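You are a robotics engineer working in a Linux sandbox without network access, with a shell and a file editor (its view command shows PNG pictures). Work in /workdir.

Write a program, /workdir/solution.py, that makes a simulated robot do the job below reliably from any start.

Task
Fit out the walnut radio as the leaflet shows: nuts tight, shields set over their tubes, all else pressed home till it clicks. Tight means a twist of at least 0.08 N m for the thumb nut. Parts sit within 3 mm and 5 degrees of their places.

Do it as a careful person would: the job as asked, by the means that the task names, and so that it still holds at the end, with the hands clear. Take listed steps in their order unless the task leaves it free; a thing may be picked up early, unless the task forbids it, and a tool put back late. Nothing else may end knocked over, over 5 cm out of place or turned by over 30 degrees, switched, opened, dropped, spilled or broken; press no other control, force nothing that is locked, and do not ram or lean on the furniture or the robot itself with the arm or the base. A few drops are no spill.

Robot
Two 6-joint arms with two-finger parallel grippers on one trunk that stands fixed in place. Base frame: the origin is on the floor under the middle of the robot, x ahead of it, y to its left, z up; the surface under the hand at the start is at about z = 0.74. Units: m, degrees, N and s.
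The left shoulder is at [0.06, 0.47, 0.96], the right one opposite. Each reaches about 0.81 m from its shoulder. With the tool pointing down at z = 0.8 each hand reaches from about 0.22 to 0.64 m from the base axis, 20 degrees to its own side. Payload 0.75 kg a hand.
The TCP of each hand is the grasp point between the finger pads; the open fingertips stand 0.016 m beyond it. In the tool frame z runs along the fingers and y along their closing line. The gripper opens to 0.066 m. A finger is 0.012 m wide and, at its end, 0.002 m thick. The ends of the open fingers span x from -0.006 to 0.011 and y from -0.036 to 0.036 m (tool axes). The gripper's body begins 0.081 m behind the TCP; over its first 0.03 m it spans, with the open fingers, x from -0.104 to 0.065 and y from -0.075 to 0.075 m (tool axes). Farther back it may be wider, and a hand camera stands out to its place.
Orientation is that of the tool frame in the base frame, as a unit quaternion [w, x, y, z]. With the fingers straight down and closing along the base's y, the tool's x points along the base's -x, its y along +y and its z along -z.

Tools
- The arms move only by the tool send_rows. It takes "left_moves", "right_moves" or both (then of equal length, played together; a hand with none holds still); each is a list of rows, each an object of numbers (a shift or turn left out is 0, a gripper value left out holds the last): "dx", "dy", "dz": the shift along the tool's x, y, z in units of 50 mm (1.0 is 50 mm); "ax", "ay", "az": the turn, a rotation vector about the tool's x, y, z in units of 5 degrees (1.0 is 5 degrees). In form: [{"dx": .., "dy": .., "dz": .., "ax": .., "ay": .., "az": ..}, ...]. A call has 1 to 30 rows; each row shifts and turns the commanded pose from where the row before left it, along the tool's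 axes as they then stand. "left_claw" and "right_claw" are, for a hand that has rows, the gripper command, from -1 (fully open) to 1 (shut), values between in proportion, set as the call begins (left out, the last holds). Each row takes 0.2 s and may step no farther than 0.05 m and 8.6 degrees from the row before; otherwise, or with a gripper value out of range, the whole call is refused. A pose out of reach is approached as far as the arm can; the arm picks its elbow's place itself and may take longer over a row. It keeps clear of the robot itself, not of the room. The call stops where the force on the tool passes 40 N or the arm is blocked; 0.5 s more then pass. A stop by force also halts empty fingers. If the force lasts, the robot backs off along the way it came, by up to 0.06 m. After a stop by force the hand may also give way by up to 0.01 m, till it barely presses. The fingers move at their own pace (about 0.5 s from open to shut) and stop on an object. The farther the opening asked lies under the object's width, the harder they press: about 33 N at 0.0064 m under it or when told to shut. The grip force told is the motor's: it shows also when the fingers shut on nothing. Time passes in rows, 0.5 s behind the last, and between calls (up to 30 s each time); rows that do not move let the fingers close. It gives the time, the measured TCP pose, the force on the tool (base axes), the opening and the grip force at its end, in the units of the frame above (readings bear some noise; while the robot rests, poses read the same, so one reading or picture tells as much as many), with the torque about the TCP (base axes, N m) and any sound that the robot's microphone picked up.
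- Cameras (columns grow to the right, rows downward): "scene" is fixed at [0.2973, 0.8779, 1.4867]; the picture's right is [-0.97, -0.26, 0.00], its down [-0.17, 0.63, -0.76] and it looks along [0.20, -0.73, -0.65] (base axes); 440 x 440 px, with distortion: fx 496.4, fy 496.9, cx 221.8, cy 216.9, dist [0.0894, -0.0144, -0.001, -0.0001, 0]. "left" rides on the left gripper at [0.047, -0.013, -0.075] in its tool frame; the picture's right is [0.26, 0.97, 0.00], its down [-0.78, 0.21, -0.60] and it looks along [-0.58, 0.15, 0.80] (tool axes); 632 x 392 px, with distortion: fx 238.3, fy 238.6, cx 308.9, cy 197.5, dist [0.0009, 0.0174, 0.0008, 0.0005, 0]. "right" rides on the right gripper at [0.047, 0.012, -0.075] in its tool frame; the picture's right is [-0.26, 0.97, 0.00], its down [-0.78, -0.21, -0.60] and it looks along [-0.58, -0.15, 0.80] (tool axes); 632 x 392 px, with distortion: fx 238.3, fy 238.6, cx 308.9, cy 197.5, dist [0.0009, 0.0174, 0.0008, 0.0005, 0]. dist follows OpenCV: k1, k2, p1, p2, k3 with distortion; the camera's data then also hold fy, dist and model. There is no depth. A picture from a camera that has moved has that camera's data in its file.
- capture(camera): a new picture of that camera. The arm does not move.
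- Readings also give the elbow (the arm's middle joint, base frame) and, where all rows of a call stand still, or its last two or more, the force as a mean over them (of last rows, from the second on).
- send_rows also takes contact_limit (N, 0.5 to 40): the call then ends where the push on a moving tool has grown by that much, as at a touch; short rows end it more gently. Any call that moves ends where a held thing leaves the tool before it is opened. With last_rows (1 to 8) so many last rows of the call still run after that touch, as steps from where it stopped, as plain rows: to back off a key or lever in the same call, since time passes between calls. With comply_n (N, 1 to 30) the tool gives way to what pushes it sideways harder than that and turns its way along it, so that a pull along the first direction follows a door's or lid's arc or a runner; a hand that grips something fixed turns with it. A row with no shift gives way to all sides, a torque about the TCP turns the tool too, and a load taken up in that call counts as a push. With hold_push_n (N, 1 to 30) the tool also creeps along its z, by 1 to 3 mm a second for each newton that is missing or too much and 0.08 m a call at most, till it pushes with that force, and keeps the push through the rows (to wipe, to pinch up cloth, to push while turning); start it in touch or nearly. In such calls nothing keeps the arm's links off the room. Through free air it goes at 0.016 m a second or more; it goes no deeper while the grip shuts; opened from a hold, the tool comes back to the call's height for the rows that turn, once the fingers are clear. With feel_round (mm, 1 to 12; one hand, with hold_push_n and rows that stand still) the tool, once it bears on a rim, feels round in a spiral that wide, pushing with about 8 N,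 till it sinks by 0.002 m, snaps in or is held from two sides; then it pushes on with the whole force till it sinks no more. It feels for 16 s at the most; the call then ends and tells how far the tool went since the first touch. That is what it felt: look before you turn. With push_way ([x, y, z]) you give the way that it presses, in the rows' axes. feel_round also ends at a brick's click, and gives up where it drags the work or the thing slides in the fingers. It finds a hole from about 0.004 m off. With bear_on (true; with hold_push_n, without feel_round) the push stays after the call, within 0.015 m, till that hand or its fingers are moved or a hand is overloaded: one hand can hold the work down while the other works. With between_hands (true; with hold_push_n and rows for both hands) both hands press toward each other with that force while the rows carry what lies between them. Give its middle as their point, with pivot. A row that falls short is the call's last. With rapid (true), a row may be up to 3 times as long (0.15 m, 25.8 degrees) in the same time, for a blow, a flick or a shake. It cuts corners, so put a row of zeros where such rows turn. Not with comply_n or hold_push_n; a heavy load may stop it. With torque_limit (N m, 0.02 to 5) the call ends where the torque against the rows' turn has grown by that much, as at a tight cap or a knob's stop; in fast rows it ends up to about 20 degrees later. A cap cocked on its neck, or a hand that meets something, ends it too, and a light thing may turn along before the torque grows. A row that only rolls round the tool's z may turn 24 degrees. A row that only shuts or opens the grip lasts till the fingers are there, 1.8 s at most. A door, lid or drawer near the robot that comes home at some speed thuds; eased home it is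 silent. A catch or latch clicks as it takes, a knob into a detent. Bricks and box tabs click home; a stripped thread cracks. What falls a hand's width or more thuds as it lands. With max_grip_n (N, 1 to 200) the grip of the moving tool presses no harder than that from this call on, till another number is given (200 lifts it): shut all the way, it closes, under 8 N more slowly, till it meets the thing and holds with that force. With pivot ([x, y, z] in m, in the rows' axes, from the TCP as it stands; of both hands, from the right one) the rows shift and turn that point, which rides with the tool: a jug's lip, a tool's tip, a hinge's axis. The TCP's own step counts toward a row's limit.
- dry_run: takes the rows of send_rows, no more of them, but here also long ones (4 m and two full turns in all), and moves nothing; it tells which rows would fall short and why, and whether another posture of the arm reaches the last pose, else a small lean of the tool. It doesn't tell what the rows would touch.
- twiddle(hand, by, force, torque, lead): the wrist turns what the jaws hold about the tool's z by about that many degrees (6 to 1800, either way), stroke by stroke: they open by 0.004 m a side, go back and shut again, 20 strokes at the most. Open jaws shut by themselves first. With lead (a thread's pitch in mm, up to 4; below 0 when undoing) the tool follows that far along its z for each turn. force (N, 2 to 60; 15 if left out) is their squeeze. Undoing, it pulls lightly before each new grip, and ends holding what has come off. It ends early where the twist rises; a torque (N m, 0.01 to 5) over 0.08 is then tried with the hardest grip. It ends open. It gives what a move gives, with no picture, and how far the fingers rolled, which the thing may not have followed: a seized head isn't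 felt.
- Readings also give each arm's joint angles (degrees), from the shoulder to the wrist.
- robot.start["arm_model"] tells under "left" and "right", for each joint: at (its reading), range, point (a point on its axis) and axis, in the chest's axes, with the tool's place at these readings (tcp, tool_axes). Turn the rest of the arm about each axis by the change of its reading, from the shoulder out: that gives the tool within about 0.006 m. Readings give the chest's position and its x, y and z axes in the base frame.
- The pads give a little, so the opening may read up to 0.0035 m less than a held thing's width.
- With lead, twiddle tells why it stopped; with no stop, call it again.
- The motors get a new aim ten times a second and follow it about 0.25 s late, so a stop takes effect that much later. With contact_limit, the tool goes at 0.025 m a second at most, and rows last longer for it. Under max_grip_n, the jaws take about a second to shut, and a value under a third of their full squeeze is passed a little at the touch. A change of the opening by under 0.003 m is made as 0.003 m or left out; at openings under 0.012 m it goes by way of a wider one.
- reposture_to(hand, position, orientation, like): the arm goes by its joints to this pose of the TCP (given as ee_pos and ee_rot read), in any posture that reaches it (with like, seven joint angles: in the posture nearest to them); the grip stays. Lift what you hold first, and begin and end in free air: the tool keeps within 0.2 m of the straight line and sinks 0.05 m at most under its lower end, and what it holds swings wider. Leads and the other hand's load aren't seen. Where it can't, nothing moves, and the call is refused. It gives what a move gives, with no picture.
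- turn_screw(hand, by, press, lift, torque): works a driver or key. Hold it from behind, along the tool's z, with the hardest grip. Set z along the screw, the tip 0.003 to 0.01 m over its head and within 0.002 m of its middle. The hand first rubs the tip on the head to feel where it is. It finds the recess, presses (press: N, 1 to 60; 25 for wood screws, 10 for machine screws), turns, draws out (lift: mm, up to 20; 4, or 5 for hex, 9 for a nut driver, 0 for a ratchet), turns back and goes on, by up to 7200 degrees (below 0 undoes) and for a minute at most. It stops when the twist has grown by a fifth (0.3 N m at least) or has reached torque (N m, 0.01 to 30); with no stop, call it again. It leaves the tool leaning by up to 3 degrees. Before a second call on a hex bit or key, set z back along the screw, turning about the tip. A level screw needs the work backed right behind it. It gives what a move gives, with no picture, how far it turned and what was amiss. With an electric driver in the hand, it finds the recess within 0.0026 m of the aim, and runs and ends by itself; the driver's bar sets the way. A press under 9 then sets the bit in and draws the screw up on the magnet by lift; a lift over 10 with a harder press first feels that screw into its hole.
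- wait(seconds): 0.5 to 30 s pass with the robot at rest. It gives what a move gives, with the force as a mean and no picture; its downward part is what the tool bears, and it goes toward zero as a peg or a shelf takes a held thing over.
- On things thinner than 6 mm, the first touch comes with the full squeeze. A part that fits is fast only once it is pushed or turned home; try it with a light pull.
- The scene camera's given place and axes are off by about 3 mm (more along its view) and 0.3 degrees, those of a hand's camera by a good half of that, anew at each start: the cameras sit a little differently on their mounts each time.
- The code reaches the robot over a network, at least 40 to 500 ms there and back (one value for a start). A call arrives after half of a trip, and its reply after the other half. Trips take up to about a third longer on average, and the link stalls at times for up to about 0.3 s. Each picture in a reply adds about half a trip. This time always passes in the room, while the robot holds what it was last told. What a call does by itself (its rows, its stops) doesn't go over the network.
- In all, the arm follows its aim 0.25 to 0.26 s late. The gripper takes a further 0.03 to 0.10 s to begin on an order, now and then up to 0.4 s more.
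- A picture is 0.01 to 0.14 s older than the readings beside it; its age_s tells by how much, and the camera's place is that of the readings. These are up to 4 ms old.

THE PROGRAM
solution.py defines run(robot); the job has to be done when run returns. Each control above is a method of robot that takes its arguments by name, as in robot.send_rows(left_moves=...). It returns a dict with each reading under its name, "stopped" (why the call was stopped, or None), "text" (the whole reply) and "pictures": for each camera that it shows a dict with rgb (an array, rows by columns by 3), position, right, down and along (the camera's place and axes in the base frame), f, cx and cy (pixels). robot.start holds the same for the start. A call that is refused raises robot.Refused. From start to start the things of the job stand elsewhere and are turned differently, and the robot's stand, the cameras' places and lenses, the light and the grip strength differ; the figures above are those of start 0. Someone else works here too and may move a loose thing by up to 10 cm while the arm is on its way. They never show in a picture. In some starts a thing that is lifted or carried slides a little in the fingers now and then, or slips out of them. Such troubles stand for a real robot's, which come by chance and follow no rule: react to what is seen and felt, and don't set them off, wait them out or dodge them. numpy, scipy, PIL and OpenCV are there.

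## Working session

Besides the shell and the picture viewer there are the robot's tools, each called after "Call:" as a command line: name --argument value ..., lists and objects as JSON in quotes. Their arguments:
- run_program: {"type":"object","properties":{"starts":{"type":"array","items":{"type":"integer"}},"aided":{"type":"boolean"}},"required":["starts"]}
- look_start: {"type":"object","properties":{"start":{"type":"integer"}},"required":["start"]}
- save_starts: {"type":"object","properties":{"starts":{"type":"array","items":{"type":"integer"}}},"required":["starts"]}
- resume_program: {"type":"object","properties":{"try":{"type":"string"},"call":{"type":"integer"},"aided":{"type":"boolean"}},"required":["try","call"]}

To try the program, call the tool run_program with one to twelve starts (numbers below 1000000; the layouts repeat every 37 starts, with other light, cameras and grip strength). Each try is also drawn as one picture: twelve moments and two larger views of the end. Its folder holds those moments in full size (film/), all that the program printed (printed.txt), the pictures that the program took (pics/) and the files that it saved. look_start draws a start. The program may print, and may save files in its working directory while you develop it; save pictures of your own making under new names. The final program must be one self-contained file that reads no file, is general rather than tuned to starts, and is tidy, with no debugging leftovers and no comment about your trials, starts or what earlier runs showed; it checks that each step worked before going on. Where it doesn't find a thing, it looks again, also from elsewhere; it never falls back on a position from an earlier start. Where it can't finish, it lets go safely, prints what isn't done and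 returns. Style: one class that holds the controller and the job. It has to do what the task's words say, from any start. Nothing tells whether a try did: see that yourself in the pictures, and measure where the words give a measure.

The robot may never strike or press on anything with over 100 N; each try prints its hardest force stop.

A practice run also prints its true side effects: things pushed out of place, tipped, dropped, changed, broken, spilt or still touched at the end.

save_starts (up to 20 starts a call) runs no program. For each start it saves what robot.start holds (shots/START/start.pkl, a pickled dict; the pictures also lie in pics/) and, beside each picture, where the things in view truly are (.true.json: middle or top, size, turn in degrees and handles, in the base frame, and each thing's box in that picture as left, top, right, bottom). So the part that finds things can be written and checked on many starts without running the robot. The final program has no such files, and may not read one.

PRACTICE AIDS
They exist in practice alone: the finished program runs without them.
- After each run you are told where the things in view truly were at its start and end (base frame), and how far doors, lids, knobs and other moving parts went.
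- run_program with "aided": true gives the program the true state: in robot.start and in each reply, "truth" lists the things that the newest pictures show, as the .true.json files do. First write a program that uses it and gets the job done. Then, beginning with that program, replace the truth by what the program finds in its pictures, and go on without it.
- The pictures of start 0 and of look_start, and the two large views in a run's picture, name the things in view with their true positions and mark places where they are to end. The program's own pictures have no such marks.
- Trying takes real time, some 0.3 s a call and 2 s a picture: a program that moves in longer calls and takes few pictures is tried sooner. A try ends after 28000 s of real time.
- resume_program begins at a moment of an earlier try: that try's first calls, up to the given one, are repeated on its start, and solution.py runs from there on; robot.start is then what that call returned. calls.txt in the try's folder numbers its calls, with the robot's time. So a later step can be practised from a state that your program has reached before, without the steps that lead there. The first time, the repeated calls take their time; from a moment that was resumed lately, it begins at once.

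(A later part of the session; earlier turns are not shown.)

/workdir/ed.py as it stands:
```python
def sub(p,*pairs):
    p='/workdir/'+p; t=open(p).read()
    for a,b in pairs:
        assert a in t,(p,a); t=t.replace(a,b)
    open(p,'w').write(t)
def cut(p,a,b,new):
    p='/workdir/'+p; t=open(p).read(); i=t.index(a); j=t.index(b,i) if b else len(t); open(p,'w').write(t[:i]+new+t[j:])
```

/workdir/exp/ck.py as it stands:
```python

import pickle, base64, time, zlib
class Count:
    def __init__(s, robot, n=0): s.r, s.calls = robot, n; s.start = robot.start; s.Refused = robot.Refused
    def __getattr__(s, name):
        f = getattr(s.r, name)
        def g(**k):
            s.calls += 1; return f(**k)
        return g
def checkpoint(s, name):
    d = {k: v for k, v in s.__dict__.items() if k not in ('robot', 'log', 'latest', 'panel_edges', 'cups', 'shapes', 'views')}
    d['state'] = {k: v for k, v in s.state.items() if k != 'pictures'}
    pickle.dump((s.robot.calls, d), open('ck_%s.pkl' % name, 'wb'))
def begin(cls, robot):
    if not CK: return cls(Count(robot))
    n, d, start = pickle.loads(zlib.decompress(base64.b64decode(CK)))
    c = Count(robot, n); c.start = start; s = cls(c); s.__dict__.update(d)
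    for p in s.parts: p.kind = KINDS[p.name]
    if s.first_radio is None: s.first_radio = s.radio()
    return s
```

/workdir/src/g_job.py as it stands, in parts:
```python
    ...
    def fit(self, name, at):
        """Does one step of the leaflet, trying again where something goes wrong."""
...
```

```bash
cd /workdir && ls && ls src old && cat mk.sh && wc -l src/* && diff <(cat src/*.py) old/final2.py
```

```text
arm1.pkl
arm1.py
arm2.py
b1.pkl
b2.pkl
be.py
be2.py
be3.py
bs.py
cal1.py
cal2.py
cal3.py
cal4.py
ckl.py
core.py
cov.py
cov2.py
crop.py
det1.py
det2.py
det3.py
det4.py
dv.py
e1.py
e10.py
e11.py
e12.py
e13.py
e14.py
e15.py
e16.py
e17.py
e2.py
e3.py
e4.py
e5.py
e6.py
e7.py
e8.py
e9.py
ed.py
elev.py
exp
fing.py
fing2.py
fp.py
full.py
geo.py
he.py
held_rows.pkl
horn1.py
horn2.py
hv.py
kb.py
kb2.py
kb3.py
lay.py
lay2.py
lf.py
ly_041_start0.pkl
ly_041_start3.pkl
mk.sh
mont.py
o1.txt
o2.txt
old
ortho.py
parts_041_start0.pkl
parts_041_start3.pkl
parts_041_start5.pkl
parts_041_start9.pkl
pics
pk.py
pl.py
pl2.py
poses1.pkl
poses2.pkl
poses3.pkl
prof.py
prof2.py
prof3.py
prof4.py
prof5.py
pv.py
rmont.py
runs
sg.py
shots
shp.py
sl.py
solution.py
sp.py
src
start0
sv.py
t1.py
t10.py
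t11.py
t12.py
t13.py
t14.py
t15.py
t16.py
t17.py
t18.py
t19.py
t2.py
t20.py
t21.py
t22.py
t23.py
t24.py
t25.py
t26.py
t27.py
t3.py
t30.py
t31.py
t32.py
t33.py
t34.py
t35.py
t36.py
t37.py
t38.py
t39.py
t4.py
t40.py
t41.py
t42.pkl
t42.py
t43.py
t44.py
t45.py
t46.py
t46.txt
t47.py
t48.pkl
t48.py
t49.py
t5.py
t6.py
t7.py
t8.py
t9.py
tr.py
tube2.py
tube_base.npy
tube_cut72.npy
tube_cut80.npy
tube_m05.npy
tube_m11.npy
tube_m16.npy
tube_m99.npy
tubeseq.pkl
v
vis.py
z.py
old:
dbg.py
final1.py
final2.py
pre_tidy.py
src1
src10
src11
src2
src3
src4
src5
src6
src7
src8
src9

src:
a_head.py
b_geo.py
c_vis.py
c_wshape.py
c_xkinds.py
d_cls.py
e_find.py
f_plan.py
g_job.py
z_run.py
#!/bin/bash
# mk.sh exp [run ckname]
cd /workdir; cat src/[a-y]_*.py > core.py
if [ -n "$1" ]; then cat core.py exp/ck.py exp/${DBG:-dbg}.py exp/$1.py > solution.py
python3 - "$2" "$3" <<'P'
import sys,pickle,zlib,base64,glob
ck=''
if sys.argv[1]:
    run='runs/'+sys.argv[1]
    n,d=pickle.load(open(f'{run}/ck_{sys.argv[2]}.pkl','rb')); st=pickle.load(open('shots/0/start.pkl','rb')); st.pop('pictures')
    ck=base64.b64encode(zlib.compress(pickle.dumps((n,d,st)))).decode(); print(run,'call',n)
open('solution.py','a').write('\nCK = %r\n'%ck)
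P
fi
   89 src/a_head.py
   94 src/b_geo.py
  209 src/c_vis.py
   90 src/c_wshape.py
   92 src/c_xkinds.py
  312 src/d_cls.py
  142 src/e_find.py
  212 src/f_plan.py
  496 src/g_job.py
    4 src/z_run.py
 1740 total
1398,1406d1397
<     def driver_offset(self, view):
<         """How far (mm) to aim the horn outward and aside for where the driver shows, as the panel is out of sight."""
<         driver = self.seated("driver", DRIVER_CUP)
<         fit = self.sight(view, driver, [driver.frame], grid((3 * MM, MM), (3 * MM, MM), (2 * MM, MM)),
<                          [2 * MM, 2 * MM, 2 * MM, 0.5 * DEG, 0.5 * DEG, 1e-4])
<         shift = carry(fit.frame - driver.frame, driver.kind.shape.height * UP)
<         out, aside, _ = shift @ about_z(self.bearing(self.hand, driver.frame[:3, 3])) / MM
<         return 0.7 * np.clip((out, aside), -2, 2) * fit.good
< 
1426,1427c1417
<             aim = offset + self.driver_offset(view) if kind.bent else offset
<             if self.lower(axes, at, aim) and self.sink(over(kind.rest)):
---
>             if self.lower(axes, at, offset) and self.sink(over(kind.rest)):
1430,1431c1420
<             for height in (0.013, 0.007):
<                 self.drive(self.line(self.tool(), over(kind.entry + height), 4 * MM))
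---
>             self.drive(self.line(self.tool(), over(kind.entry + 5 * MM), 4 * MM))
```

```bash
cd /workdir && cp old/final2.py solution.py && cat src/g_job.py
```

```text
    # ------------------------------------------------------------ picking up and putting down

    def measure_resting(self, part, reach):
        """Looks for a part within reach of where it is thought to stand or lie."""
        yaw = 5 * DEG if part.kind.bent and part.seat is None else 1e-4
        guesses, spread = [part.frame], [3 * MM, 3 * MM, 2 * MM, 0.3 * DEG, 0.3 * DEG, yaw]
        if fallen(part.frame):
            guesses, spread = stirred(part.kind, part.frame), FALLEN_SPREAD
        view = self.look()
        for rise in (2 * MM, reach):
            fit = self.sight(view, part, guesses, grid((reach, MM), (reach, MM), (rise, 2 * MM)), spread)
            if fit.good:
                part.frame = fit.frame
                return
        raise RuntimeError("it isn't where it was seen")

    def measure_load(self, view, doubt=0.3, margin=0.11, jolted=False):
        """Measures how the load sits in the fingers, within this doubt (mm and degrees) of how it sat.
        If that fits the picture better by margin, it is taken to have slid or swung between them; a long
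        slide has to show clearly. A tall part may swing far when it is jolted, and the horn by its own weight."""
        part, tool, pads = self.load, self.tool_at(view.hand, view.joints), pose(PAD)
        swing = 45 if part.kind.bent else 24 if jolted and part.kind.tall else 9
        frame, spread = tool @ part.held, np.array([MM, MM, MM, DEG, DEG, DEG if part.kind.bent else 1e-4])
        guesses = [tool @ nudged(pads, (0, 0, 0, 0, angle, 0)) @ inverse(pads) @ part.held
                   for angle in grid((swing * DEG, 3 * DEG))[:, 0]]
        fit = self.sight(view, part, [frame], grid(0, 0, 0), doubt * spread)
        for reach, least in ((6 * MM, 0.7), (22 * MM, 0.9)):
            loose = self.sight(view, part, guesses, grid((reach, MM), 0, (reach, MM)) @ tool[:3, :3].T, 2 * spread)
            over_foot = carry(inverse(loose.frame) @ tool, PAD)[2] > 0
            if over_foot and loose.worth > max(fit.worth + margin, least):
                fit = loose
            if max(fit.worth, loose.worth) > 0.75:
                break
        if fit.share > 0.35:
            part.held = inverse(tool) @ fit.frame
        return fit

    def grasp(self, part, tilt, swing, rise=0.0):
        """Grips a part, looking at it twice on the way in. The tool leans more if the reach needs it."""
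        kind, seen = part.kind, part.frame

        def near(share):
            point = carry(part.frame, (kind.grip + rise) * UP)
            veer = pointing(part.frame) - pointing(seen) if fallen(seen) else 0
            tools = [self.holding(self.hand, point, tilt + more, swing + veer) for more in np.arange(0, 12) * DEG]
            tool = next((tool for tool in tools if self.reaches(self.hand, tool)), tools[0])
            return shifted(tool, share * retreat(kind, tool))

        self.travel(near(1), **self.jaws(kind.width + 0.016))
        self.measure_resting(part, 0.016)
        try:
            self.go(near(0.55), 0.01)
            self.measure_resting(part, 0.005)
            self.go(near(0.1), 0.006)
            self.settle(near(0), PAD, 1.3 * MM, 1.5 * MM)
            self.grip(0, max_grip_n=200)
            if self.opening() < kind.width / 2 and not kind.bent:
                part.seat = None
            if abs(self.opening() - kind.width) > 4.5 * MM:
                raise RuntimeError("the fingers didn't close on it")
        except RuntimeError:
            self.grip(kind.width + 0.016)
            self.go(near(1), 0.008)
            raise
        held = inverse(self.tool()) @ part.frame
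        part.held, self.load = shifted(held, (0, -carry(held, kind.grip * UP)[1], 0)), part

    def take(self, part, hold):
        self.use(hold.hand)
        self.anchor()
        self.grasp(part, hold.tilt, hold.swing, hold.rise)
        self.shift(0.04 * UP)
        self.measure_load(self.look(), doubt=1.5)

    def upright(self, axes, foot):
        """The tool's pose near these axes that holds the load upright with its foot at a point."""
        held = self.load.held
        axes = turn(np.cross(axes @ held[:3, 2], UP)) @ axes
        return pose(foot - axes @ held[:3, 3], axes)

    def let_go(self):
        """Takes the strain off the load, opens the fingers and lifts them clear."""
        part = self.load
        self.follow([self.joints[self.hand]], push=2)
        frame, self.load = self.tool() @ part.held, None
        part.frame = frame if fallen(frame) else pose(frame[:3, 3], about_z(yaw_of(frame)))
        if part.seat is not None:
            self.seat(part, part.seat[:2, 3] / MM, part.kind.rest, yaw_of(frame))
        self.grip(part.kind.width + 0.014)
        self.shift(retreat(part.kind, self.tool()))

    def set_down(self, spots):
        """Stands the load on the handiest of these points."""
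        part = self.load
        hold = self.best_stand(self.hand, part.kind, part.held, spots)
        spot = hold.foot
        self.travel(self.upright(hold.axes, spot + 0.03 * UP))
        self.measure_load(self.look(), jolted=True)
        self.go(self.upright(hold.axes, spot + 5 * MM * UP), 0.006)
        self.follow(self.line(self.tool(), self.upright(hold.axes, spot - 3 * MM * UP), 2 * MM), push=0.5)
        self.let_go()
        part.frame[2, 3] = spot[2]

    def put_away(self):
        """Stands the load on the table. A fallen part that can't be stood from this hold is laid down handier."""
        part, spots = self.load, self.free_spots(self.load.kind.shape.radius)
        lay = self.best_lay(self.hand, part.kind, part.held, self.layings(part.kind) if fallen(part.frame) else ())
        if self.best_stand(self.hand, part.kind, part.held, spots).cost <= lay.cost:
            self.set_down(spots)
            return
        self.travel(shifted(lay.tool, 0.03 * UP))
        self.go(shifted(lay.tool, 5 * MM * UP), 0.006)
        self.follow(self.line(self.tool(), shifted(lay.tool, -2 * MM * UP), 2 * MM), push=0.5)
        self.let_go()

    def right(self, part):
        """Stands a part up that has fallen over, if the hands can get at it."""
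        for _ in range(3):
            hold = self.plan_righting(part) if fallen(part.frame) else None
            if hold is None or hold.cost > 150:
                return
            self.take(part, hold)
            self.put_away()

    # ------------------------------------------------------------ putting a part in its place

    def load_height(self):
        return carry(self.tool(), self.load.held[:3, 3])[2] - PANEL

    def lower(self, axes, at, offset):
        """Lowers the load into its place, with a wiggle if it catches; tells whether it went in.
        Held up, the soft arm pushes outward, so the aim draws back as it passes below the rim."""
        rim = self.place(at, self.load.kind.entry)
        frame = about_z(self.bearing(self.hand, rim)) * MM

        def over(depth, angle=0.0, wiggle=0.0):
            out, aside = 1.3 * wiggle * np.cos(angle) - 0.3 * max(depth - 0.5, 0), 2.5 * wiggle * np.sin(angle)
            return self.upright(axes, rim + frame @ (offset[0] + out, offset[1] + aside, -depth))

        self.settle(over(-2.5), self.load.held[:3, 3], 0.7 * MM, 2 * MM)
        for way in ([over(depth) for depth in (-1, 0.5, 2, 3.5, 5)],
                    [over(6.5, angle, 1) for angle in np.linspace(np.pi, 5 * np.pi, 13)] + [over(6.5)]):
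            self.follow([self.readings_for(self.hand, tool) for tool in way], push=0.1)
            if self.load_height() < self.load.kind.entry - 3.5 * MM:
                return True
        return False

    def sink(self, tool):
        """Lets the load down to this pose, in which it rests; tells by a look whether it got there."""
        level = self.load.kind.rest + 3.5 * MM
        self.follow(self.line(self.tool(), tool, 3 * MM), push=0.3)
        if self.load_height() > level - MM:
            self.follow([self.readings_for(self.hand, tool)], push=5)
        self.measure_load(self.look(), margin=0.16)
        return self.load_height() < level

    def driver_offset(self, view):
        """How far (mm) to aim the horn outward and aside for where the driver shows, as the panel is out of sight."""
        driver = self.seated("driver", DRIVER_CUP)
        fit = self.sight(view, driver, [driver.frame], grid((3 * MM, MM), (3 * MM, MM), (2 * MM, MM)),
                         [2 * MM, 2 * MM, 2 * MM, 0.5 * DEG, 0.5 * DEG, 1e-4])
        shift = carry(fit.frame - driver.frame, driver.kind.shape.height * UP)
        out, aside, _ = shift @ about_z(self.bearing(self.hand, driver.frame[:3, 3])) / MM
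        return 0.7 * np.clip((out, aside), -2, 2) * fit.good

    def set_in(self, at, tries):
        """Steers the load over its place and lowers it in. If it lands on the rim, it is lifted and tried again."""
        kind = self.load.kind
        axes = self.best_stand(self.hand, kind, self.load.held, [self.place(at, kind.home)]).axes

        def over(height):
            return self.upright(axes, self.place(at, height))

        self.travel(over(kind.above + 0.03))
        for height in sorted({kind.above + 0.014, kind.above + 0.006, kind.entry + 0.006}, reverse=True):
            view = self.look()
            self.measure_load(view)
            if not kind.bent:
                self.follow_radio(view)
            self.go(over(height), 0.006)
        for attempt, offset in enumerate(tries):
            view = self.look()
            self.measure_load(view, margin=0.07 if attempt else 0.11, jolted=attempt > 0)
            self.learn_panel(view)
            aim = offset + self.driver_offset(view) if kind.bent else offset
            if self.lower(axes, at, aim) and self.sink(over(kind.rest)):
                self.seat(self.load, at, kind.rest)
                return
            for height in (0.013, 0.007):
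                self.drive(self.line(self.tool(), over(kind.entry + height), 4 * MM))
        self.drive(self.line(self.tool(), over(kind.above + 0.02), 0.008))
        raise RuntimeError("it won't go into its place")

    def draw_radio(self, at):
        """Draws the radio a little toward its front by the bare shaft at this place, with one finger behind it.
        The pull slants toward the middle, which turns the radio more and shifts it less, and a little upward."""
        slant = yaw_of(self.radio()) + np.sign(at[1]) * 25 * DEG
        way, point = -about_z(slant)[:, 0], self.place(at, SHAFT_GRIP)
        holds = [(hand, attitude(slant + side * 90 * DEG, tilt)) for hand, side, tilt in product(HANDS, (1, -1), TILTS)]
        costs = [axes[2, 2] + self.strain(hand, pose(point - axes @ PAD, axes), 0.024, [0.03 * way])
                 for hand, axes in holds]
        hand, axes = holds[np.argmin(costs)]
        self.use(hand)

        def over(height):
            return pose(self.place(at, SHAFT_GRIP + height) - axes @ PAD, axes)

        self.travel(over(0.03), **self.jaws(0.024))
        self.follow_radio(self.look())
        self.go(over(0.006), 0.006)
        self.settle(over(0), PAD, 1.5 * MM, 1.5 * MM)
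        self.grip(0, max_grip_n=200)
        force, drawn, stopped = 13, 0.0, None
        while drawn < 0.012 and force < 24 and not stopped:
            goal = shifted(over(0), (drawn + 0.005) * way)
            stopped = self.follow([self.readings_for(hand, goal)], force, way + 0.3 * UP)
            before, drawn = drawn, (self.tool() - over(0))[:3, 3] @ way
            force += 2 * (drawn < before + 2.5 * MM)
        self.anchor()
        self.grip(0.024)
        self.shift(0.12 * UP)
        self.find_radio(forget=True)

    def make_room(self, parts):
        """Draws the radio forward by a few centimetres at most, while these parts stand too close behind it to grip."""
        for _ in range(7):
            x, y, _ = carry(inverse(self.radio()), [part.frame[:3, 3] for part in parts]).T
            moved = twist_between(self.first_radio, self.radio())
            bare = [at for name, at in STEPS if name in ("dial", "knob") and not self.seated(name, at)]
            behind = x.min() >= CABINET[0] and np.abs(y).min() <= CABINET[1] + 0.02
            if (not bare or not behind or np.hypot(*moved[:2]) > 0.028 or abs(moved[5]) > 20 * DEG
                    or any(self.best_hold(hand, part.kind, part.frame[:3, 3], tilt).cost < 8
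                           for part, hand, tilt in product(parts, HANDS, TILTS))):
                return
            self.draw_radio(min(bare, key=lambda at: abs(at[1] * MM - y[0])))

    def fetch(self, name, at):
        """Takes up a part so that it can go to its place, by way of the table if one hold won't do for both."""
        for part in self.parts:
            self.right(part)
        parts = [part for part in self.parts if part.name == name and part.seat is None and not fallen(part.frame)]
        if not parts:
            raise RuntimeError("it isn't to be seen, or lies where it can't be righted")
        self.make_room(parts)
        goal = self.place(at, parts[0].kind.home)
        plan = self.plan_carry(parts, goal)
        if plan.cost > 12 and not parts[0].kind.bent:
            relay = self.plan_relay(parts, goal)
            if relay.cost + 3 < plan.cost:
                self.take(relay.part, relay.hold)
                self.set_down([relay.goal])
                plan = self.plan_carry([relay.part], goal)
        if plan.cost > 150:
            raise RuntimeError("no hand can bring it to its place")
        self.take(plan.part, plan.hold)

    # ------------------------------------------------------------ making it fast

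    def clicks_owed(self):
        """How many clicks the step at hand still lacks: its own, and one for each part that came out again."""
        return 1 + sum(sound.count("pop") - sound.count("snap") for sound in self.sounds)

    def press(self):
        """Presses the load down, harder each time and following it if it slides, till it clicks; then eases off."""
        start = self.tool()
        for push in (8, 14, 20, 26, 30, 33, 33):
            sunk = start[2, 3] - self.tool()[2, 3]
            stopped = self.follow([self.readings_for(self.hand, shifted(start, -(sunk + 1.5 * MM) * UP))], push=push)
            if stopped or self.clicks_owed() < 1 or sunk > 8 * MM:
                break
        self.follow([self.joints[self.hand]] * 5, push=np.linspace(3 if stopped else push, 3, 6)[1:])

    def arc(self, point, tilt, first, last):
        """The joint readings that swing the pads about the upright through a point."""
        swings = np.linspace(first, last, int(abs(last - first) / (7 * DEG)) + 2)[1:]
        return [self.readings_for(self.hand, self.holding(self.hand, point, tilt, swing)) for swing in swings]

    def swing_about(self, point):
        """How far the tool is now swung off the arm's plane through a point."""
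        x, y = self.tool()[:2, 1]
        return (np.arctan2(-x, y) - self.bearing(self.hand, point) + np.pi) % (2 * np.pi) - np.pi

    def screw(self, nut, at):
        """Turns a nut down stroke by stroke, till it shows at the foot of its stud and its twist has
        stopped two strokes. The looks between also follow the radio, which creeps under the strokes."""
        hand, tilt, swing = self.plan_screwing(self.place(at, nut.kind.home + nut.kind.grip))
        self.use(hand)
        above = self.holding(hand, self.place(at, nut.kind.rest + 0.034), tilt, 0)
        self.travel(above, **self.jaws(0.03))
        stops = 0
        for _ in range(int(2 * NUT_TURNS * np.pi / swing / 3)):
            height = self.inspect(nut)
            if height > nut.kind.home + 0.8 * MM:
                stops = 0
            if stops >= 2:
                return
            point = self.place(at, height + 7 * MM)

            def swung(last, **options):
                return self.follow(self.arc(point, tilt, self.swing_about(point), last), **options) or ""

            self.go(self.holding(hand, point, tilt, 0), 0.006)
            for _ in range(3):
                swung(swing, pause=3, **self.jaws(0.03))
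                stopped = swung(-swing, push=2, pause=5, max_grip_n=NUT_GRIP, torque_limit=NUT_TWIST, **self.jaws(0))
                stops += "torque" in stopped
                if stops > 2 or "force" in stopped:
                    break
            swung(0, pause=3, **self.jaws(0.03))
            self.go(above, 0.008)
        raise RuntimeError("it doesn't get tight")

    def horn_angle(self, horn):
        """Looks at the horn from above; returns how far it has still to turn. It goes the long way
        round, which keeps its bell off the hand."""
        foot = horn.frame[:3, 3]
        point = foot - 0.17 * about_z(self.bearing(self.hand, foot))[:, 0]
        tool = self.holding(self.hand, np.r_[point[:2], 1.07], 10 * DEG, 0)
        self.travel(self.raised(tool, PANEL), **self.jaws(FULL_OPENING))
        view = self.look()
        self.learn_panel(view, (8, 5, 3, 2))
        for reach in (30, 180):
            guesses = [horn.frame @ pose(rotation=about_z(yaw)) for yaw in grid((reach * DEG, 2 * DEG))[:, 0]]
            fit = self.sight(view, horn, guesses, grid((2 * MM, MM), (2 * MM, MM), 0),
                             [MM, MM, MM, 0.5 * DEG, 0.5 * DEG, 3 * DEG])
            if fit.score + fit.share > 0.88:
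                self.seat(horn, DRIVER_CUP, horn.kind.rest, yaw_of(fit.frame))
                return (np.pi - yaw_of(horn.seat) + 1) % (2 * np.pi) - 1
        raise RuntimeError("it isn't where it was put")

    def turn_horn(self, horn):
        """Turns the horn in its socket till its bell faces the front, and presses it home."""
        for _ in range(9):
            angle = self.horn_angle(horn)
            if abs(angle) < 3 * DEG and self.clicks_owed() < 1:
                return
            tilt, first, last = self.plan_stroke(horn, angle + (self.clicks_owed() < 1) * np.sign(angle) * 2 * DEG)
            self.grasp(horn, tilt, first)
            self.follow(self.arc(carry(self.tool(), PAD), tilt, first, last), push=4)
            if abs(angle) < 15 * DEG:
                self.press()
            self.let_go()
        raise RuntimeError("it won't turn and click")

    def seat(self, part, at, height, yaw=0.0):
        """Notes that a part stands in its place, and so moves with the radio."""
        part.seat = pose((at[0] * MM, at[1] * MM, height), about_z(yaw - yaw_of(self.radio())))
        part.frame = self.radio() @ part.seat

    def inspect(self, part, reach=6 * MM):
        """Makes sure by a look that a part stands in its place; returns its foot's height over the panel."""
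        view = self.look()
        self.follow_radio(view, 0.3)
        fit = self.sight(view, part, [part.frame], grid((2 * MM, MM), (2 * MM, MM), (reach, MM)),
                         [MM, MM, 2 * MM, DEG, DEG, 1e-4])
        height = fit.frame[2, 3] - PANEL
        if not fit.good or height < -8 * MM:
            raise RuntimeError("it doesn't show in its place")
        return height

    def revisit(self, part):
        """Inspects a part from close by that was let go in its place. If it isn't there, it is loose again."""
        kind = part.kind
        foot = part.frame[:3, 3] + (kind.shape.height - kind.grip + 0.025) * UP
        hold = cheapest(self.best_hold(hand, kind, foot, tilt) for hand, tilt in product(HANDS, TILTS))
        self.use(hold.hand)
        tool = self.holding(hold.hand, foot + kind.grip * UP, hold.tilt, hold.swing)
        self.travel(tool, **self.jaws(kind.width + 0.016))
        try:
            return self.inspect(part, 0.018)
        except RuntimeError:
            part.seat = None
            raise

    def retake(self, part, at):
        """Grips a part again that was let go at its place, and lifts it off if it stands on the rim."""
        hold = self.plan_carry([part], part.frame[:3, 3]).hold
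        self.use(hold.hand)
        self.grasp(part, hold.tilt, hold.swing)
        if np.linalg.norm(part.frame[:3, 3] - self.place(at, part.kind.rest)) > 5 * MM:
            part.seat = None
            self.shift((part.kind.above + 0.015) * UP)
            raise RuntimeError("it stood on the rim")

    def fasten(self, part, at):
        """Presses or screws a part home that has been set in its place, and lets it go."""
        clicks = part.name not in ("nut", "shield")
        pressing = clicks and not part.kind.bent and self.clicks_owed() > 0
        if not self.load and not part.kind.bent:
            high = self.revisit(part) > part.kind.rest + 5 * MM
            if pressing or (high and not clicks):
                self.retake(part, at)
        if pressing:
            self.press()
        if self.load:
            self.let_go()
        if part.name == "nut":
            self.screw(part, at)
        if part.kind.bent:
            self.turn_horn(part)
        if clicks and self.clicks_owed() > 0:
            raise RuntimeError("it didn't click")
        self.seat(part, at, part.kind.home, yaw_of(part.frame))
        self.inspect(part)

    # ------------------------------------------------------------ the job

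    def slipped(self):
        """Whether the load has left the fingers."""
        return self.opening() < self.load.kind.width - 5 * MM

    def free_hand(self):
        """Lets go of the load in its place or on the table; the horn goes back to where it stood."""
        if self.load and self.slipped():
            self.load = None
        if self.load and self.load.seat is not None:
            self.let_go()
        elif self.load and self.load.kind.bent:
            self.set_down([self.load.frame[:3, 3]])
        elif self.load:
            self.put_away()

    def recover(self, at, attempt):
        """Gets ready to try a step again. A load that has clicked in its place, or has slipped out over it, counts
        as set in till a look tells otherwise. The horn can't stand on the table, so it stays in the hand."""
        self.sag[self.hand] = SAG.copy()
        self.anchor()
        load = self.load
        if load and load.seat is None:
            x, y, z = carry(self.tool(), PAD) - self.place(at, load.kind.home + load.kind.grip)
            if np.hypot(x, y) < 0.012 and (self.slipped() or (z < 0.01 and self.clicks_owed() < 1)):
                self.seat(load, at, load.kind.rest)
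            elif load.kind.bent and not self.slipped():
                return
        self.free_hand()
        self.find_radio(forget=True)
        self.survey(attempt, toppled=True)
        self.find_leaflet()

    def seated(self, name, at):
        """The part of this name that stands at this place, if there is one."""
        return next((part for part in self.parts if part.name == name and part.seat is not None
                     and np.allclose(part.seat[:2, 3], np.multiply(at, MM))), None)

    def fit(self, name, at):
        """Does one step of the leaflet, trying again where something goes wrong."""
        self.sounds.clear()
        for attempt in range(ATTEMPTS):
            try:
                if attempt:
                    self.recover(at, attempt)
                if not self.seated(name, at):
                    if not self.load:
                        self.fetch(name, at)
                    self.set_in(at, np.roll(RETRY_OFFSETS, -4 * attempt, 0)[:6])
                self.fasten(self.seated(name, at), at)
                return
            except (RuntimeError, ValueError, self.robot.Refused) as trouble:
                self.report(f"{name}: {trouble}")
        raise RuntimeError(f"the {name} can't be fitted")

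    def prepare(self):
        for self.hand in HANDS[::-1]:
            self.anchor()
        for self.hand in HANDS[::-1]:
            self.go(self.facing((0.33, 0.45, 1.05), 10))
        for hand in HANDS:
            self.use(hand)
            self.calibrate()
        self.first_radio = self.radio()
        self.find_leaflet()
        self.survey()

    def report(self, text):
        print(text)

    def finish(self):
        """Leaves the working hand empty and clear of the bench."""
        try:
            if self.load:
                self.anchor()
                self.free_hand()
            self.park()
        except (RuntimeError, ValueError, self.robot.Refused) as trouble:
            self.report(f"The hand couldn't be taken clear: {trouble}")

    def work(self):
        try:
            self.prepare()
            for name, at in STEPS:
                self.fit(name, at)
                self.done += 1
        except (RuntimeError, ValueError, self.robot.Refused) as trouble:
            self.report(f"Stopped, as {trouble}. Not fitted: " + ", ".join(name for name, _ in STEPS[self.done:]))
        self.finish()
```

```bash
cd /workdir && cat exp/f5.py && cat src/a_head.py && cat src/c_xkinds.py
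```

```text
class X(Dbg):
    force = None; count = 0
    def lower(s, axes, at, offset):
        f, s.force = s.force, None; s.count += 1
        s.p('HEIGHT %.1f' % ((s.load_height() - s.load.kind.entry) * 1e3))
        return RadioFitter.lower(s, axes, at, offset + (f if f is not None else 0))
    def b(s, *a): s.p('##', *a)
def run(robot):
    s = begin(X, robot); out = []
    try:
        s.prepare()
        s.at = DRIVER_CUP; s.fit(*STEPS[15]); s.fetch(*STEPS[16])
        for f in (None, None, (-3, 0), (3, 0)):
            s.force = None if f is None else np.array(f); s.count = 0
            try: s.set_in(DRIVER_CUP, np.array(RETRY_OFFSETS)[:6]); ok = ''
            except RuntimeError as e: ok = '!' + str(e)[:20]
            out.append('%d%s(%.0f)' % (s.count, ok, np.degrees(np.arccos(-s.tool()[2, 2]))))
            if not ok and f != (3, 0): s.load.seat = None; s.drive(s.line(s.tool(), shifted(s.tool(), .035 * UP), 4 * MM))
    except RuntimeError as e: out.append('GAVE UP %s' % e)
    s.finish()
    print(*out)
"""Fits out the walnut radio in the order of its leaflet.

Each arm is calibrated against the radio's panel with its own camera. Every part is found
on the table, measured again in the fingers, steered over its place and pressed or screwed
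home, and is looked at once more before the next one is fetched.
"""
from functools import lru_cache
from itertools import product
from types import SimpleNamespace as Record

import cv2
import numpy as np
from scipy.spatial.transform import Rotation

HANDS = ("left", "right")
MM, DEG = 1e-3, np.pi / 180
UP = np.array([0.0, 0.0, 1.0])
TABLE, PANEL = 0.740, 0.800
STAND_FRONT, STAND_TOP = 0.18, 0.83

# The arm: link lengths, the limits that plans keep to, and its soft joints. A joint's command
# leads its reading by its sag, give or take its play; the sag grows with the wrist's reach.
UPPER_ARM, FOREARM, HAND = np.hypot(0.3, 0.06), 0.3, 0.2
ELBOW_OFFSET = np.arctan2(0.06, 0.3)
JOINT_LOW = np.array([-120, -60, 22, -130, 11, -165]) * DEG
JOINT_HIGH = np.array([120, 69, 155, 130, 118, 165]) * DEG
SAG = np.array([0, -0.1, -0.4, 0, -0.1, 0]) * DEG
SAG_PER_REACH = np.array([0, -2.2, 0, 0, 0, 0]) * DEG
PLAY = np.array([0.17, 0.6, 0.25, 0.15, 0.15, 0.1]) * DEG
SAG_RANGE = 1.6 * DEG
SAG_LEARNING = np.array([0.5, 0.5, 0.4, 0.15, 0.25, 0.15])
STIFFNESS = np.array([100, 275, 245, 100, 115, 100])
CAMERA_MOUNT = {"left": ((47.3, -12.7, -75.5), (-31.19, -23.92, 72.4)),
                "right": ((47.1, 12.7, -75.6), (-25.64, -33.38, 100.8))}
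# Spread of one arm's errors: six joint offsets, the base's shift, the camera's shift and turn.
ARM_SPREAD = np.r_[np.array([0.5, 0.7, 0.8, 2.5, 2.0, 4.0]) * DEG, [3 * MM] * 3,
                   np.array([1.1, 1.1, 2.0]) * MM, [0.2 * DEG] * 3]
VIEW_SPREAD = np.r_[[0.3 * MM] * 3, [0.07 * DEG] * 3]

# Two convex pieces of a finger in the tool frame (mm), y counted outward from its pad.
FINGER = (np.array([[6.5, 0, 16], [-2, 0, 16], [8, 1.5, 16], [-11, 0, -41], [-12.5, 0, -44], [20, 23, -37],
                    [0, 11, -40]]) * MM,
          np.array([[25, 5.5, -49], [28, 28, -49], [11.5, 3.5, -25], [18, 25.5, -34.5], [-28, 6, -44],
                    [-20, 26, -60], [-16.5, 7.5, -76.5], [17.5, 27, -71.5]]) * MM)
# Its edges as the camera sees them: from, to, outward side, number of points.
FINGER_EDGES = (((-2, 0.1, 14.6), (-9.1, 1.9, -6.6), (-1, -1, 0), 14),
                ((8.8, 2.4, 14.4), (14.4, 13.5, -12), (1, 1, 1), 14),
                ((1.2, 0, 16.2), (4.8, 0, 16.2), (0, -1, 1), 4))
# The rest of the hand as boxes (mm): palm, wrist, camera and the block opposite the camera.
HAND_BOXES = (((-32, -55, -150), (32, 55, -100)), ((-35, -35, -235), (35, 35, -150)),
              ((30, -28, -100), (65, 28, -66)), ((-106, -27, -135), (-32, 27, -81)))
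FULL_OPENING = 0.066
PAD = np.array([2.5, 0, 10]) * MM

# The panel (mm): x runs from its front to its back, y to the left, z up from its face.
PANEL_FRONT, PANEL_BACK, PANEL_SIDE = -104.5, 106.2, 159.6
CABINET = np.array([109, 164]) * MM
STUDS = ((-2, -88), (-2, -138))
TUBE_SOCKETS = ((68, 122), (68, 60), (68, -2), (68, -64))
COIL_CUPS = {"red": (2, 92), "green": (2, 30), "yellow": (2, -32)}
DIAL_SHAFTS = ((-64, 115), (-64, 40))
KNOB_SHAFTS = ((-64, -45), (-64, -110))
DRIVER_CUP = (68, -125)
SHAFT_GRIP = 9 * MM
# The leaflet's corners, from the middle of its lower edge; it leans back on its easel.
LEAFLET = np.array([[0, 210, 0], [0, -210, 0], [144, -210, 260], [144, 210, 260]]) * MM
# A nut's turns from the top of its thread, its twist when tight (N m) and a grip (N) that slips before it strips.
NUT_TURNS, NUT_TWIST, NUT_GRIP = 6, 0.11, 26
# How far the fingers may lean from straight down, how a fallen part's pose may be off, and the tries for a step.
TILTS = np.arange(0, 69, 4) * DEG
FALLEN_SPREAD = np.array([2 * MM, 3 * MM, 3 * MM, 4 * DEG, 4 * DEG, 1e-4])
ATTEMPTS = 7
# Where a part is aimed at each try (mm): along the hand's heading, which its camera judges worst, and across.
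RETRY_OFFSETS = ((0, 0), (0, 0), (-1.2, 0), (1.2, 0), (0, 1), (0, -1),
                 (-2.2, 0.5), (2.2, -0.5), (-1.2, -1.2), (1.2, 1.2))
# Poses to look from, as for the left hand: place, tilt, swing and roll.
# Those for the radio and its panel count from the panel's middle.
RADIO_SPOTS = ((-0.12, 0.14, 0.22), (-0.18, 0.05, 0.24), (-0.07, 0.25, 0.22))
PANEL_SPOTS = (((-0.02, 0.03, 0.16), 25, 0), ((-0.04, 0, 0.15), 20, 45), ((0, 0.1, 0.15), 10, -25),
               ((-0.08, 0.06, 0.11), 20, 10), ((-0.05, 0.05, 0.18), 25, 10, 30))
TABLE_SPOTS = (((0.40, 0.54, 0.98), -10, -30), ((0.36, 0.42, 0.98), -10, 0), ((0.40, 0.30, 1.04), -10, 0),
               ((0.52, 0.30, 1.04), 0, -30), ((0.44, 0.24, 1.04), -10, 0), ((0.36, 0.18, 1.04), -10, 60))
SURVEY_SHIFTS = ((0, 0, 0), (-0.07, -0.05, 0), (0.07, 0.04, -0.01))
# Colour weights whose sum falls from the inside of an edge to its outside.
GREY, WOOD = np.ones(3) / 3, np.array([-1, 0, 0.5])
TINTS = {"red": np.array([1, -0.5, -0.2]), "green": np.array([-0.5, 1, 0]), "yellow": np.array([0.6, 0.6, -0.6])}
# How an edge shows: as a fall of that sum, as a thin bright line, or as any change of colour.
STEP, RIDGE, CONTRAST = range(3)



def make_kind(stations, tint, grip, width, entry, rest, home=0.5, above=0, stand=0):
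    """A sort of part, with its tint as tints_of gives it. In mm: where it is gripped and how wide it
    is there; how high above the panel its foot meets its place, comes to rest and sits when home;
    how high it must start from to pass over something; how high above the table it is laid out."""
    shape = make_shape(stations)
    return Record(shape=shape, bent=shape.middle[0] > 5 * MM, tall=shape.height > 0.05, tint=np.array(tint),
                  grip=grip * MM, width=width * MM, entry=entry * MM, rest=rest * MM, home=home * MM,
                  above=max(above, entry) * MM, stand=stand * MM)


NUT = [(9.5, 0, 1), (9.5, 14, 1), (2.6, 14, 1)]
TUBE = [(14.5, 0, 1), (14.5, 29.3, 1), (14, 29.3, 0), (15.3, 38, 0), (17.05, 48, 0), (18.5, 58, 0), (19, 65, 0),
        (18.8, 70.9, 1), (18, 75, 0), (16.6, 80, 0), (13.5, 84, 0), (8.1, 87.5, 0), (3.1, 90, 0)]
SHIELD = [(23.8, 0, 1), (23.8, 95.8, 1), (20.9, 100, 1), (6.8, 100, 1)]
COIL = [(15.7, 0, 1), (15.7, 17.9, 0), (16.7, 17.9, 1), (16.7, 54.5, 1), (15.7, 54.5, 0), (15.7, 57.3, 0),
        (17.5, 57.3, 1), (17.5, 60.9, 0), (16.5, 62, 0), (12.2, 62, 1)]
DIAL = [(27, 0, 1), (27, 2.1, 0), (15, 9.6, 0), (15, 21.6, 1), (13.5, 23.1, 0), (6, 24, 0)]
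KNOB = [(13.1, 0, 1), (13.1, 21.9, 1), (11.5, 23, 0), (6, 24, 0)]
DRIVER = [(23.9, 0, 1), (23.9, 25, 0), (22.5, 26.7, 1), (14.1, 26.7, 0), (14.1, 45.8, 0), (13.8, 46.1, 1),
          (10.9, 46.1, 1)]
HORN = ([(9, 0, 1), (9, 17.8, 0), (12.2, 17.8, 1), (12.2, 24, 1), (9, 24, 1)]
        + [(12.55 + 6.05 * t, 87.9 + 39.7 * np.sin(t * np.pi / 2), 0, 39.7 * (1 - np.cos(t * np.pi / 2)), 90 * t)
           for t in np.linspace(0, 1, 9)]
        + [(18.6 + 38.9 * (0.24 * t + 0.76 * t ** 3.5), 127.6, t == 1, 39.7 + 60 * t, 90)
           for t in np.linspace(0, 1, 8)[1:]])
KINDS = {
    "nut": make_kind(NUT, (-0.9, 0.22, -0.67), grip=8.5, width=18.8, entry=20, rest=13, home=8.4),
    "tube": make_kind(TUBE, (-0.8, 0.03, 0.08), grip=62, width=36, entry=15.3, rest=2, stand=6),
    "shield": make_kind(SHIELD, (-0.2, 0, 0.04), grip=78, width=47.6, entry=15.3, rest=0, above=90),
    "red coil": make_kind(COIL, (-0.75, 1, 0.07), grip=44, width=33.4, entry=10.8, rest=2),
    "green coil": make_kind(COIL, (-0.8, -0.78, -0.42), grip=44, width=33.4, entry=10.8, rest=2),
    "yellow coil": make_kind(COIL, (-0.4, 0.16, -1.05), grip=44, width=33.4, entry=10.8, rest=2),
    "dial": make_kind(DIAL, (-1.2, 0, 0.15), grip=18, width=29, entry=12, rest=2.5, home=1),
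    "knob": make_kind(KNOB, (-0.75, 0.42, -0.26), grip=13, width=26, entry=12, rest=2.5, home=1),
    "driver": make_kind(DRIVER, (-0.25, 0, 0.09), grip=37, width=27.6, entry=9.1, rest=2),
    "horn": make_kind(HORN, (-1.1, 0, 0.12), grip=36, width=19.6, entry=46, rest=30.5, home=28.3, stand=6),
}
# The leaflet's steps. Neighbours are fitted in the order that leaves the hand most room.
STEPS = ([("nut", at) for at in STUDS] + [("tube", at) for at in TUBE_SOCKETS[::-1]]
         + [("shield", at) for at in TUBE_SOCKETS[1::-1]]
         + [(colour + " coil", COIL_CUPS[colour]) for colour in ("yellow", "green", "red")]
         + [("dial", at) for at in DIAL_SHAFTS] + [("knob", at) for at in KNOB_SHAFTS]
         + [("driver", DRIVER_CUP), ("horn", DRIVER_CUP)])


def lying(kind, spot, yaw):
    """The frame of a part on its side, with its middle over a point and its top toward yaw."""
    axes = about_z(yaw) @ about_y(88 * DEG)
    return pose(spot + kind.width / 2 * UP - axes @ kind.shape.middle, axes)


def fallen(frame):
    return frame[2, 2] < 0.7


def pointing(frame):
    """The yaw toward which a fallen part's top points."""
    return np.arctan2(frame[1, 2], frame[0, 2])


def stirred(kind, frame):
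    """Frames near that of a fallen part: turned a little about its grip, or with its foot propped up."""
    grip, twists = pose(kind.grip * UP), grid(0, 0, 0, (10 * DEG, 5 * DEG), (20 * DEG, 10 * DEG), 0)
    return [frame @ nudged(grip, twist) @ inverse(grip) for twist in twists]


def retreat(kind, tool):
    """The shift that takes the open fingers off a part: over its top, or back from under a bend."""
    return -0.05 * tool[:3, 2] if kind.bent else (kind.shape.height - kind.grip + 0.025) * UP


def cheapest(plans):
    return min(plans, key=lambda plan: plan.cost)


@lru_cache(None)
def hand_points(opening):
    """Points all over the hand in the tool frame; the first 12 lie on the fingertips."""
    tip = np.linspace(FINGER[0][:2], FINGER[0][[2, 1]] + (0, 0, -0.012), 3).reshape(-1, 3)
    linkage = np.array([(x, y, z) for x in (-28, 28) for y in (10, 42) for z in (-81, -105)]) * MM
    wedge = np.vstack([FINGER[0], FINGER[0][5] * (-1, 1, 1)])
    pieces = [np.linspace(piece[:, None], piece[None], 6).reshape(-1, 3) for piece in (wedge, FINGER[1], linkage)]
    finger = np.unique(np.round(np.vstack(pieces) / (4 * MM)), axis=0) * 4 * MM
    finger = finger[finger[:, 2] < 0]
    points = [(piece + (0, opening / 2, 0)) * (1, side, 1) for piece in (tip, finger) for side in (1, -1)]
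    for low, high in HAND_BOXES:
        ticks = [np.linspace(a, b, (b - a) // 16 + 2) for a, b in zip(low, high)]
        box = np.stack(np.meshgrid(*ticks), -1).reshape(-1, 3)
        points.append(box[((box == low) | (box == high)).any(1)] * MM)
    return np.vstack(points)
```

```bash
cd /workdir && cp -r src old/src12 && python3 - <<'P'
from ed import *
sub('src/g_job.py',
 ("        return 0.7 * np.clip((out, aside), -2, 2) * fit.good\n", "        return HORN_LEAD + 0.7 * np.clip((out, aside), -2, 2) * fit.good\n"))
sub('src/a_head.py',
 ("# Poses to look from, as for", "# How far the horn is aimed beyond its socket, in the same terms.\nHORN_LEAD = np.array([1.3, 0])\n# Poses to look from, as for"))
P
./mk.sh f5; ls runs | tail -5; ls runs/051* | head -20; grep -c . solution.py
```

```text
051_start43
051_start58
051_start63
051_start81
051_start90
runs/051_start16:
calls.txt
film
film.png
log.txt
pics
printed.txt
solution.py
v001.pkl
v002.pkl
v003.pkl
v004.pkl
v005.pkl
v006.pkl
v007.pkl
v008.pkl
v009.pkl
v010.pkl
v011.pkl
v012.pkl
1642
```

```bash
cd /workdir && ls -d runs/051*; for d in runs/051*; do echo $d $(tail -1 $d/printed.txt); done
```

```text
runs/051_start16
runs/051_start2
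runs/051_start36
runs/051_start43
runs/051_start58
runs/051_start63
runs/051_start81
runs/051_start90
runs/051_start16 1(57) 3(55) 4(53) 1(53)
runs/051_start2 4(63) 1(61) 4(56) 1(55)
runs/051_start36 3(57) 1(56) 1(55) 3(50)
runs/051_start43 4(64) 6(57) 6!it won't go into its(53) 1(54)
runs/051_start58 1(56) 2(50) 4(47) 1(42)
runs/051_start63 1(60) 4(54) 2(49) 1(44)
runs/051_start81 1(62) 1(58) 4(49) 1(48)
runs/051_start90 1(57) 4(49) 3(47) 2(46)
```

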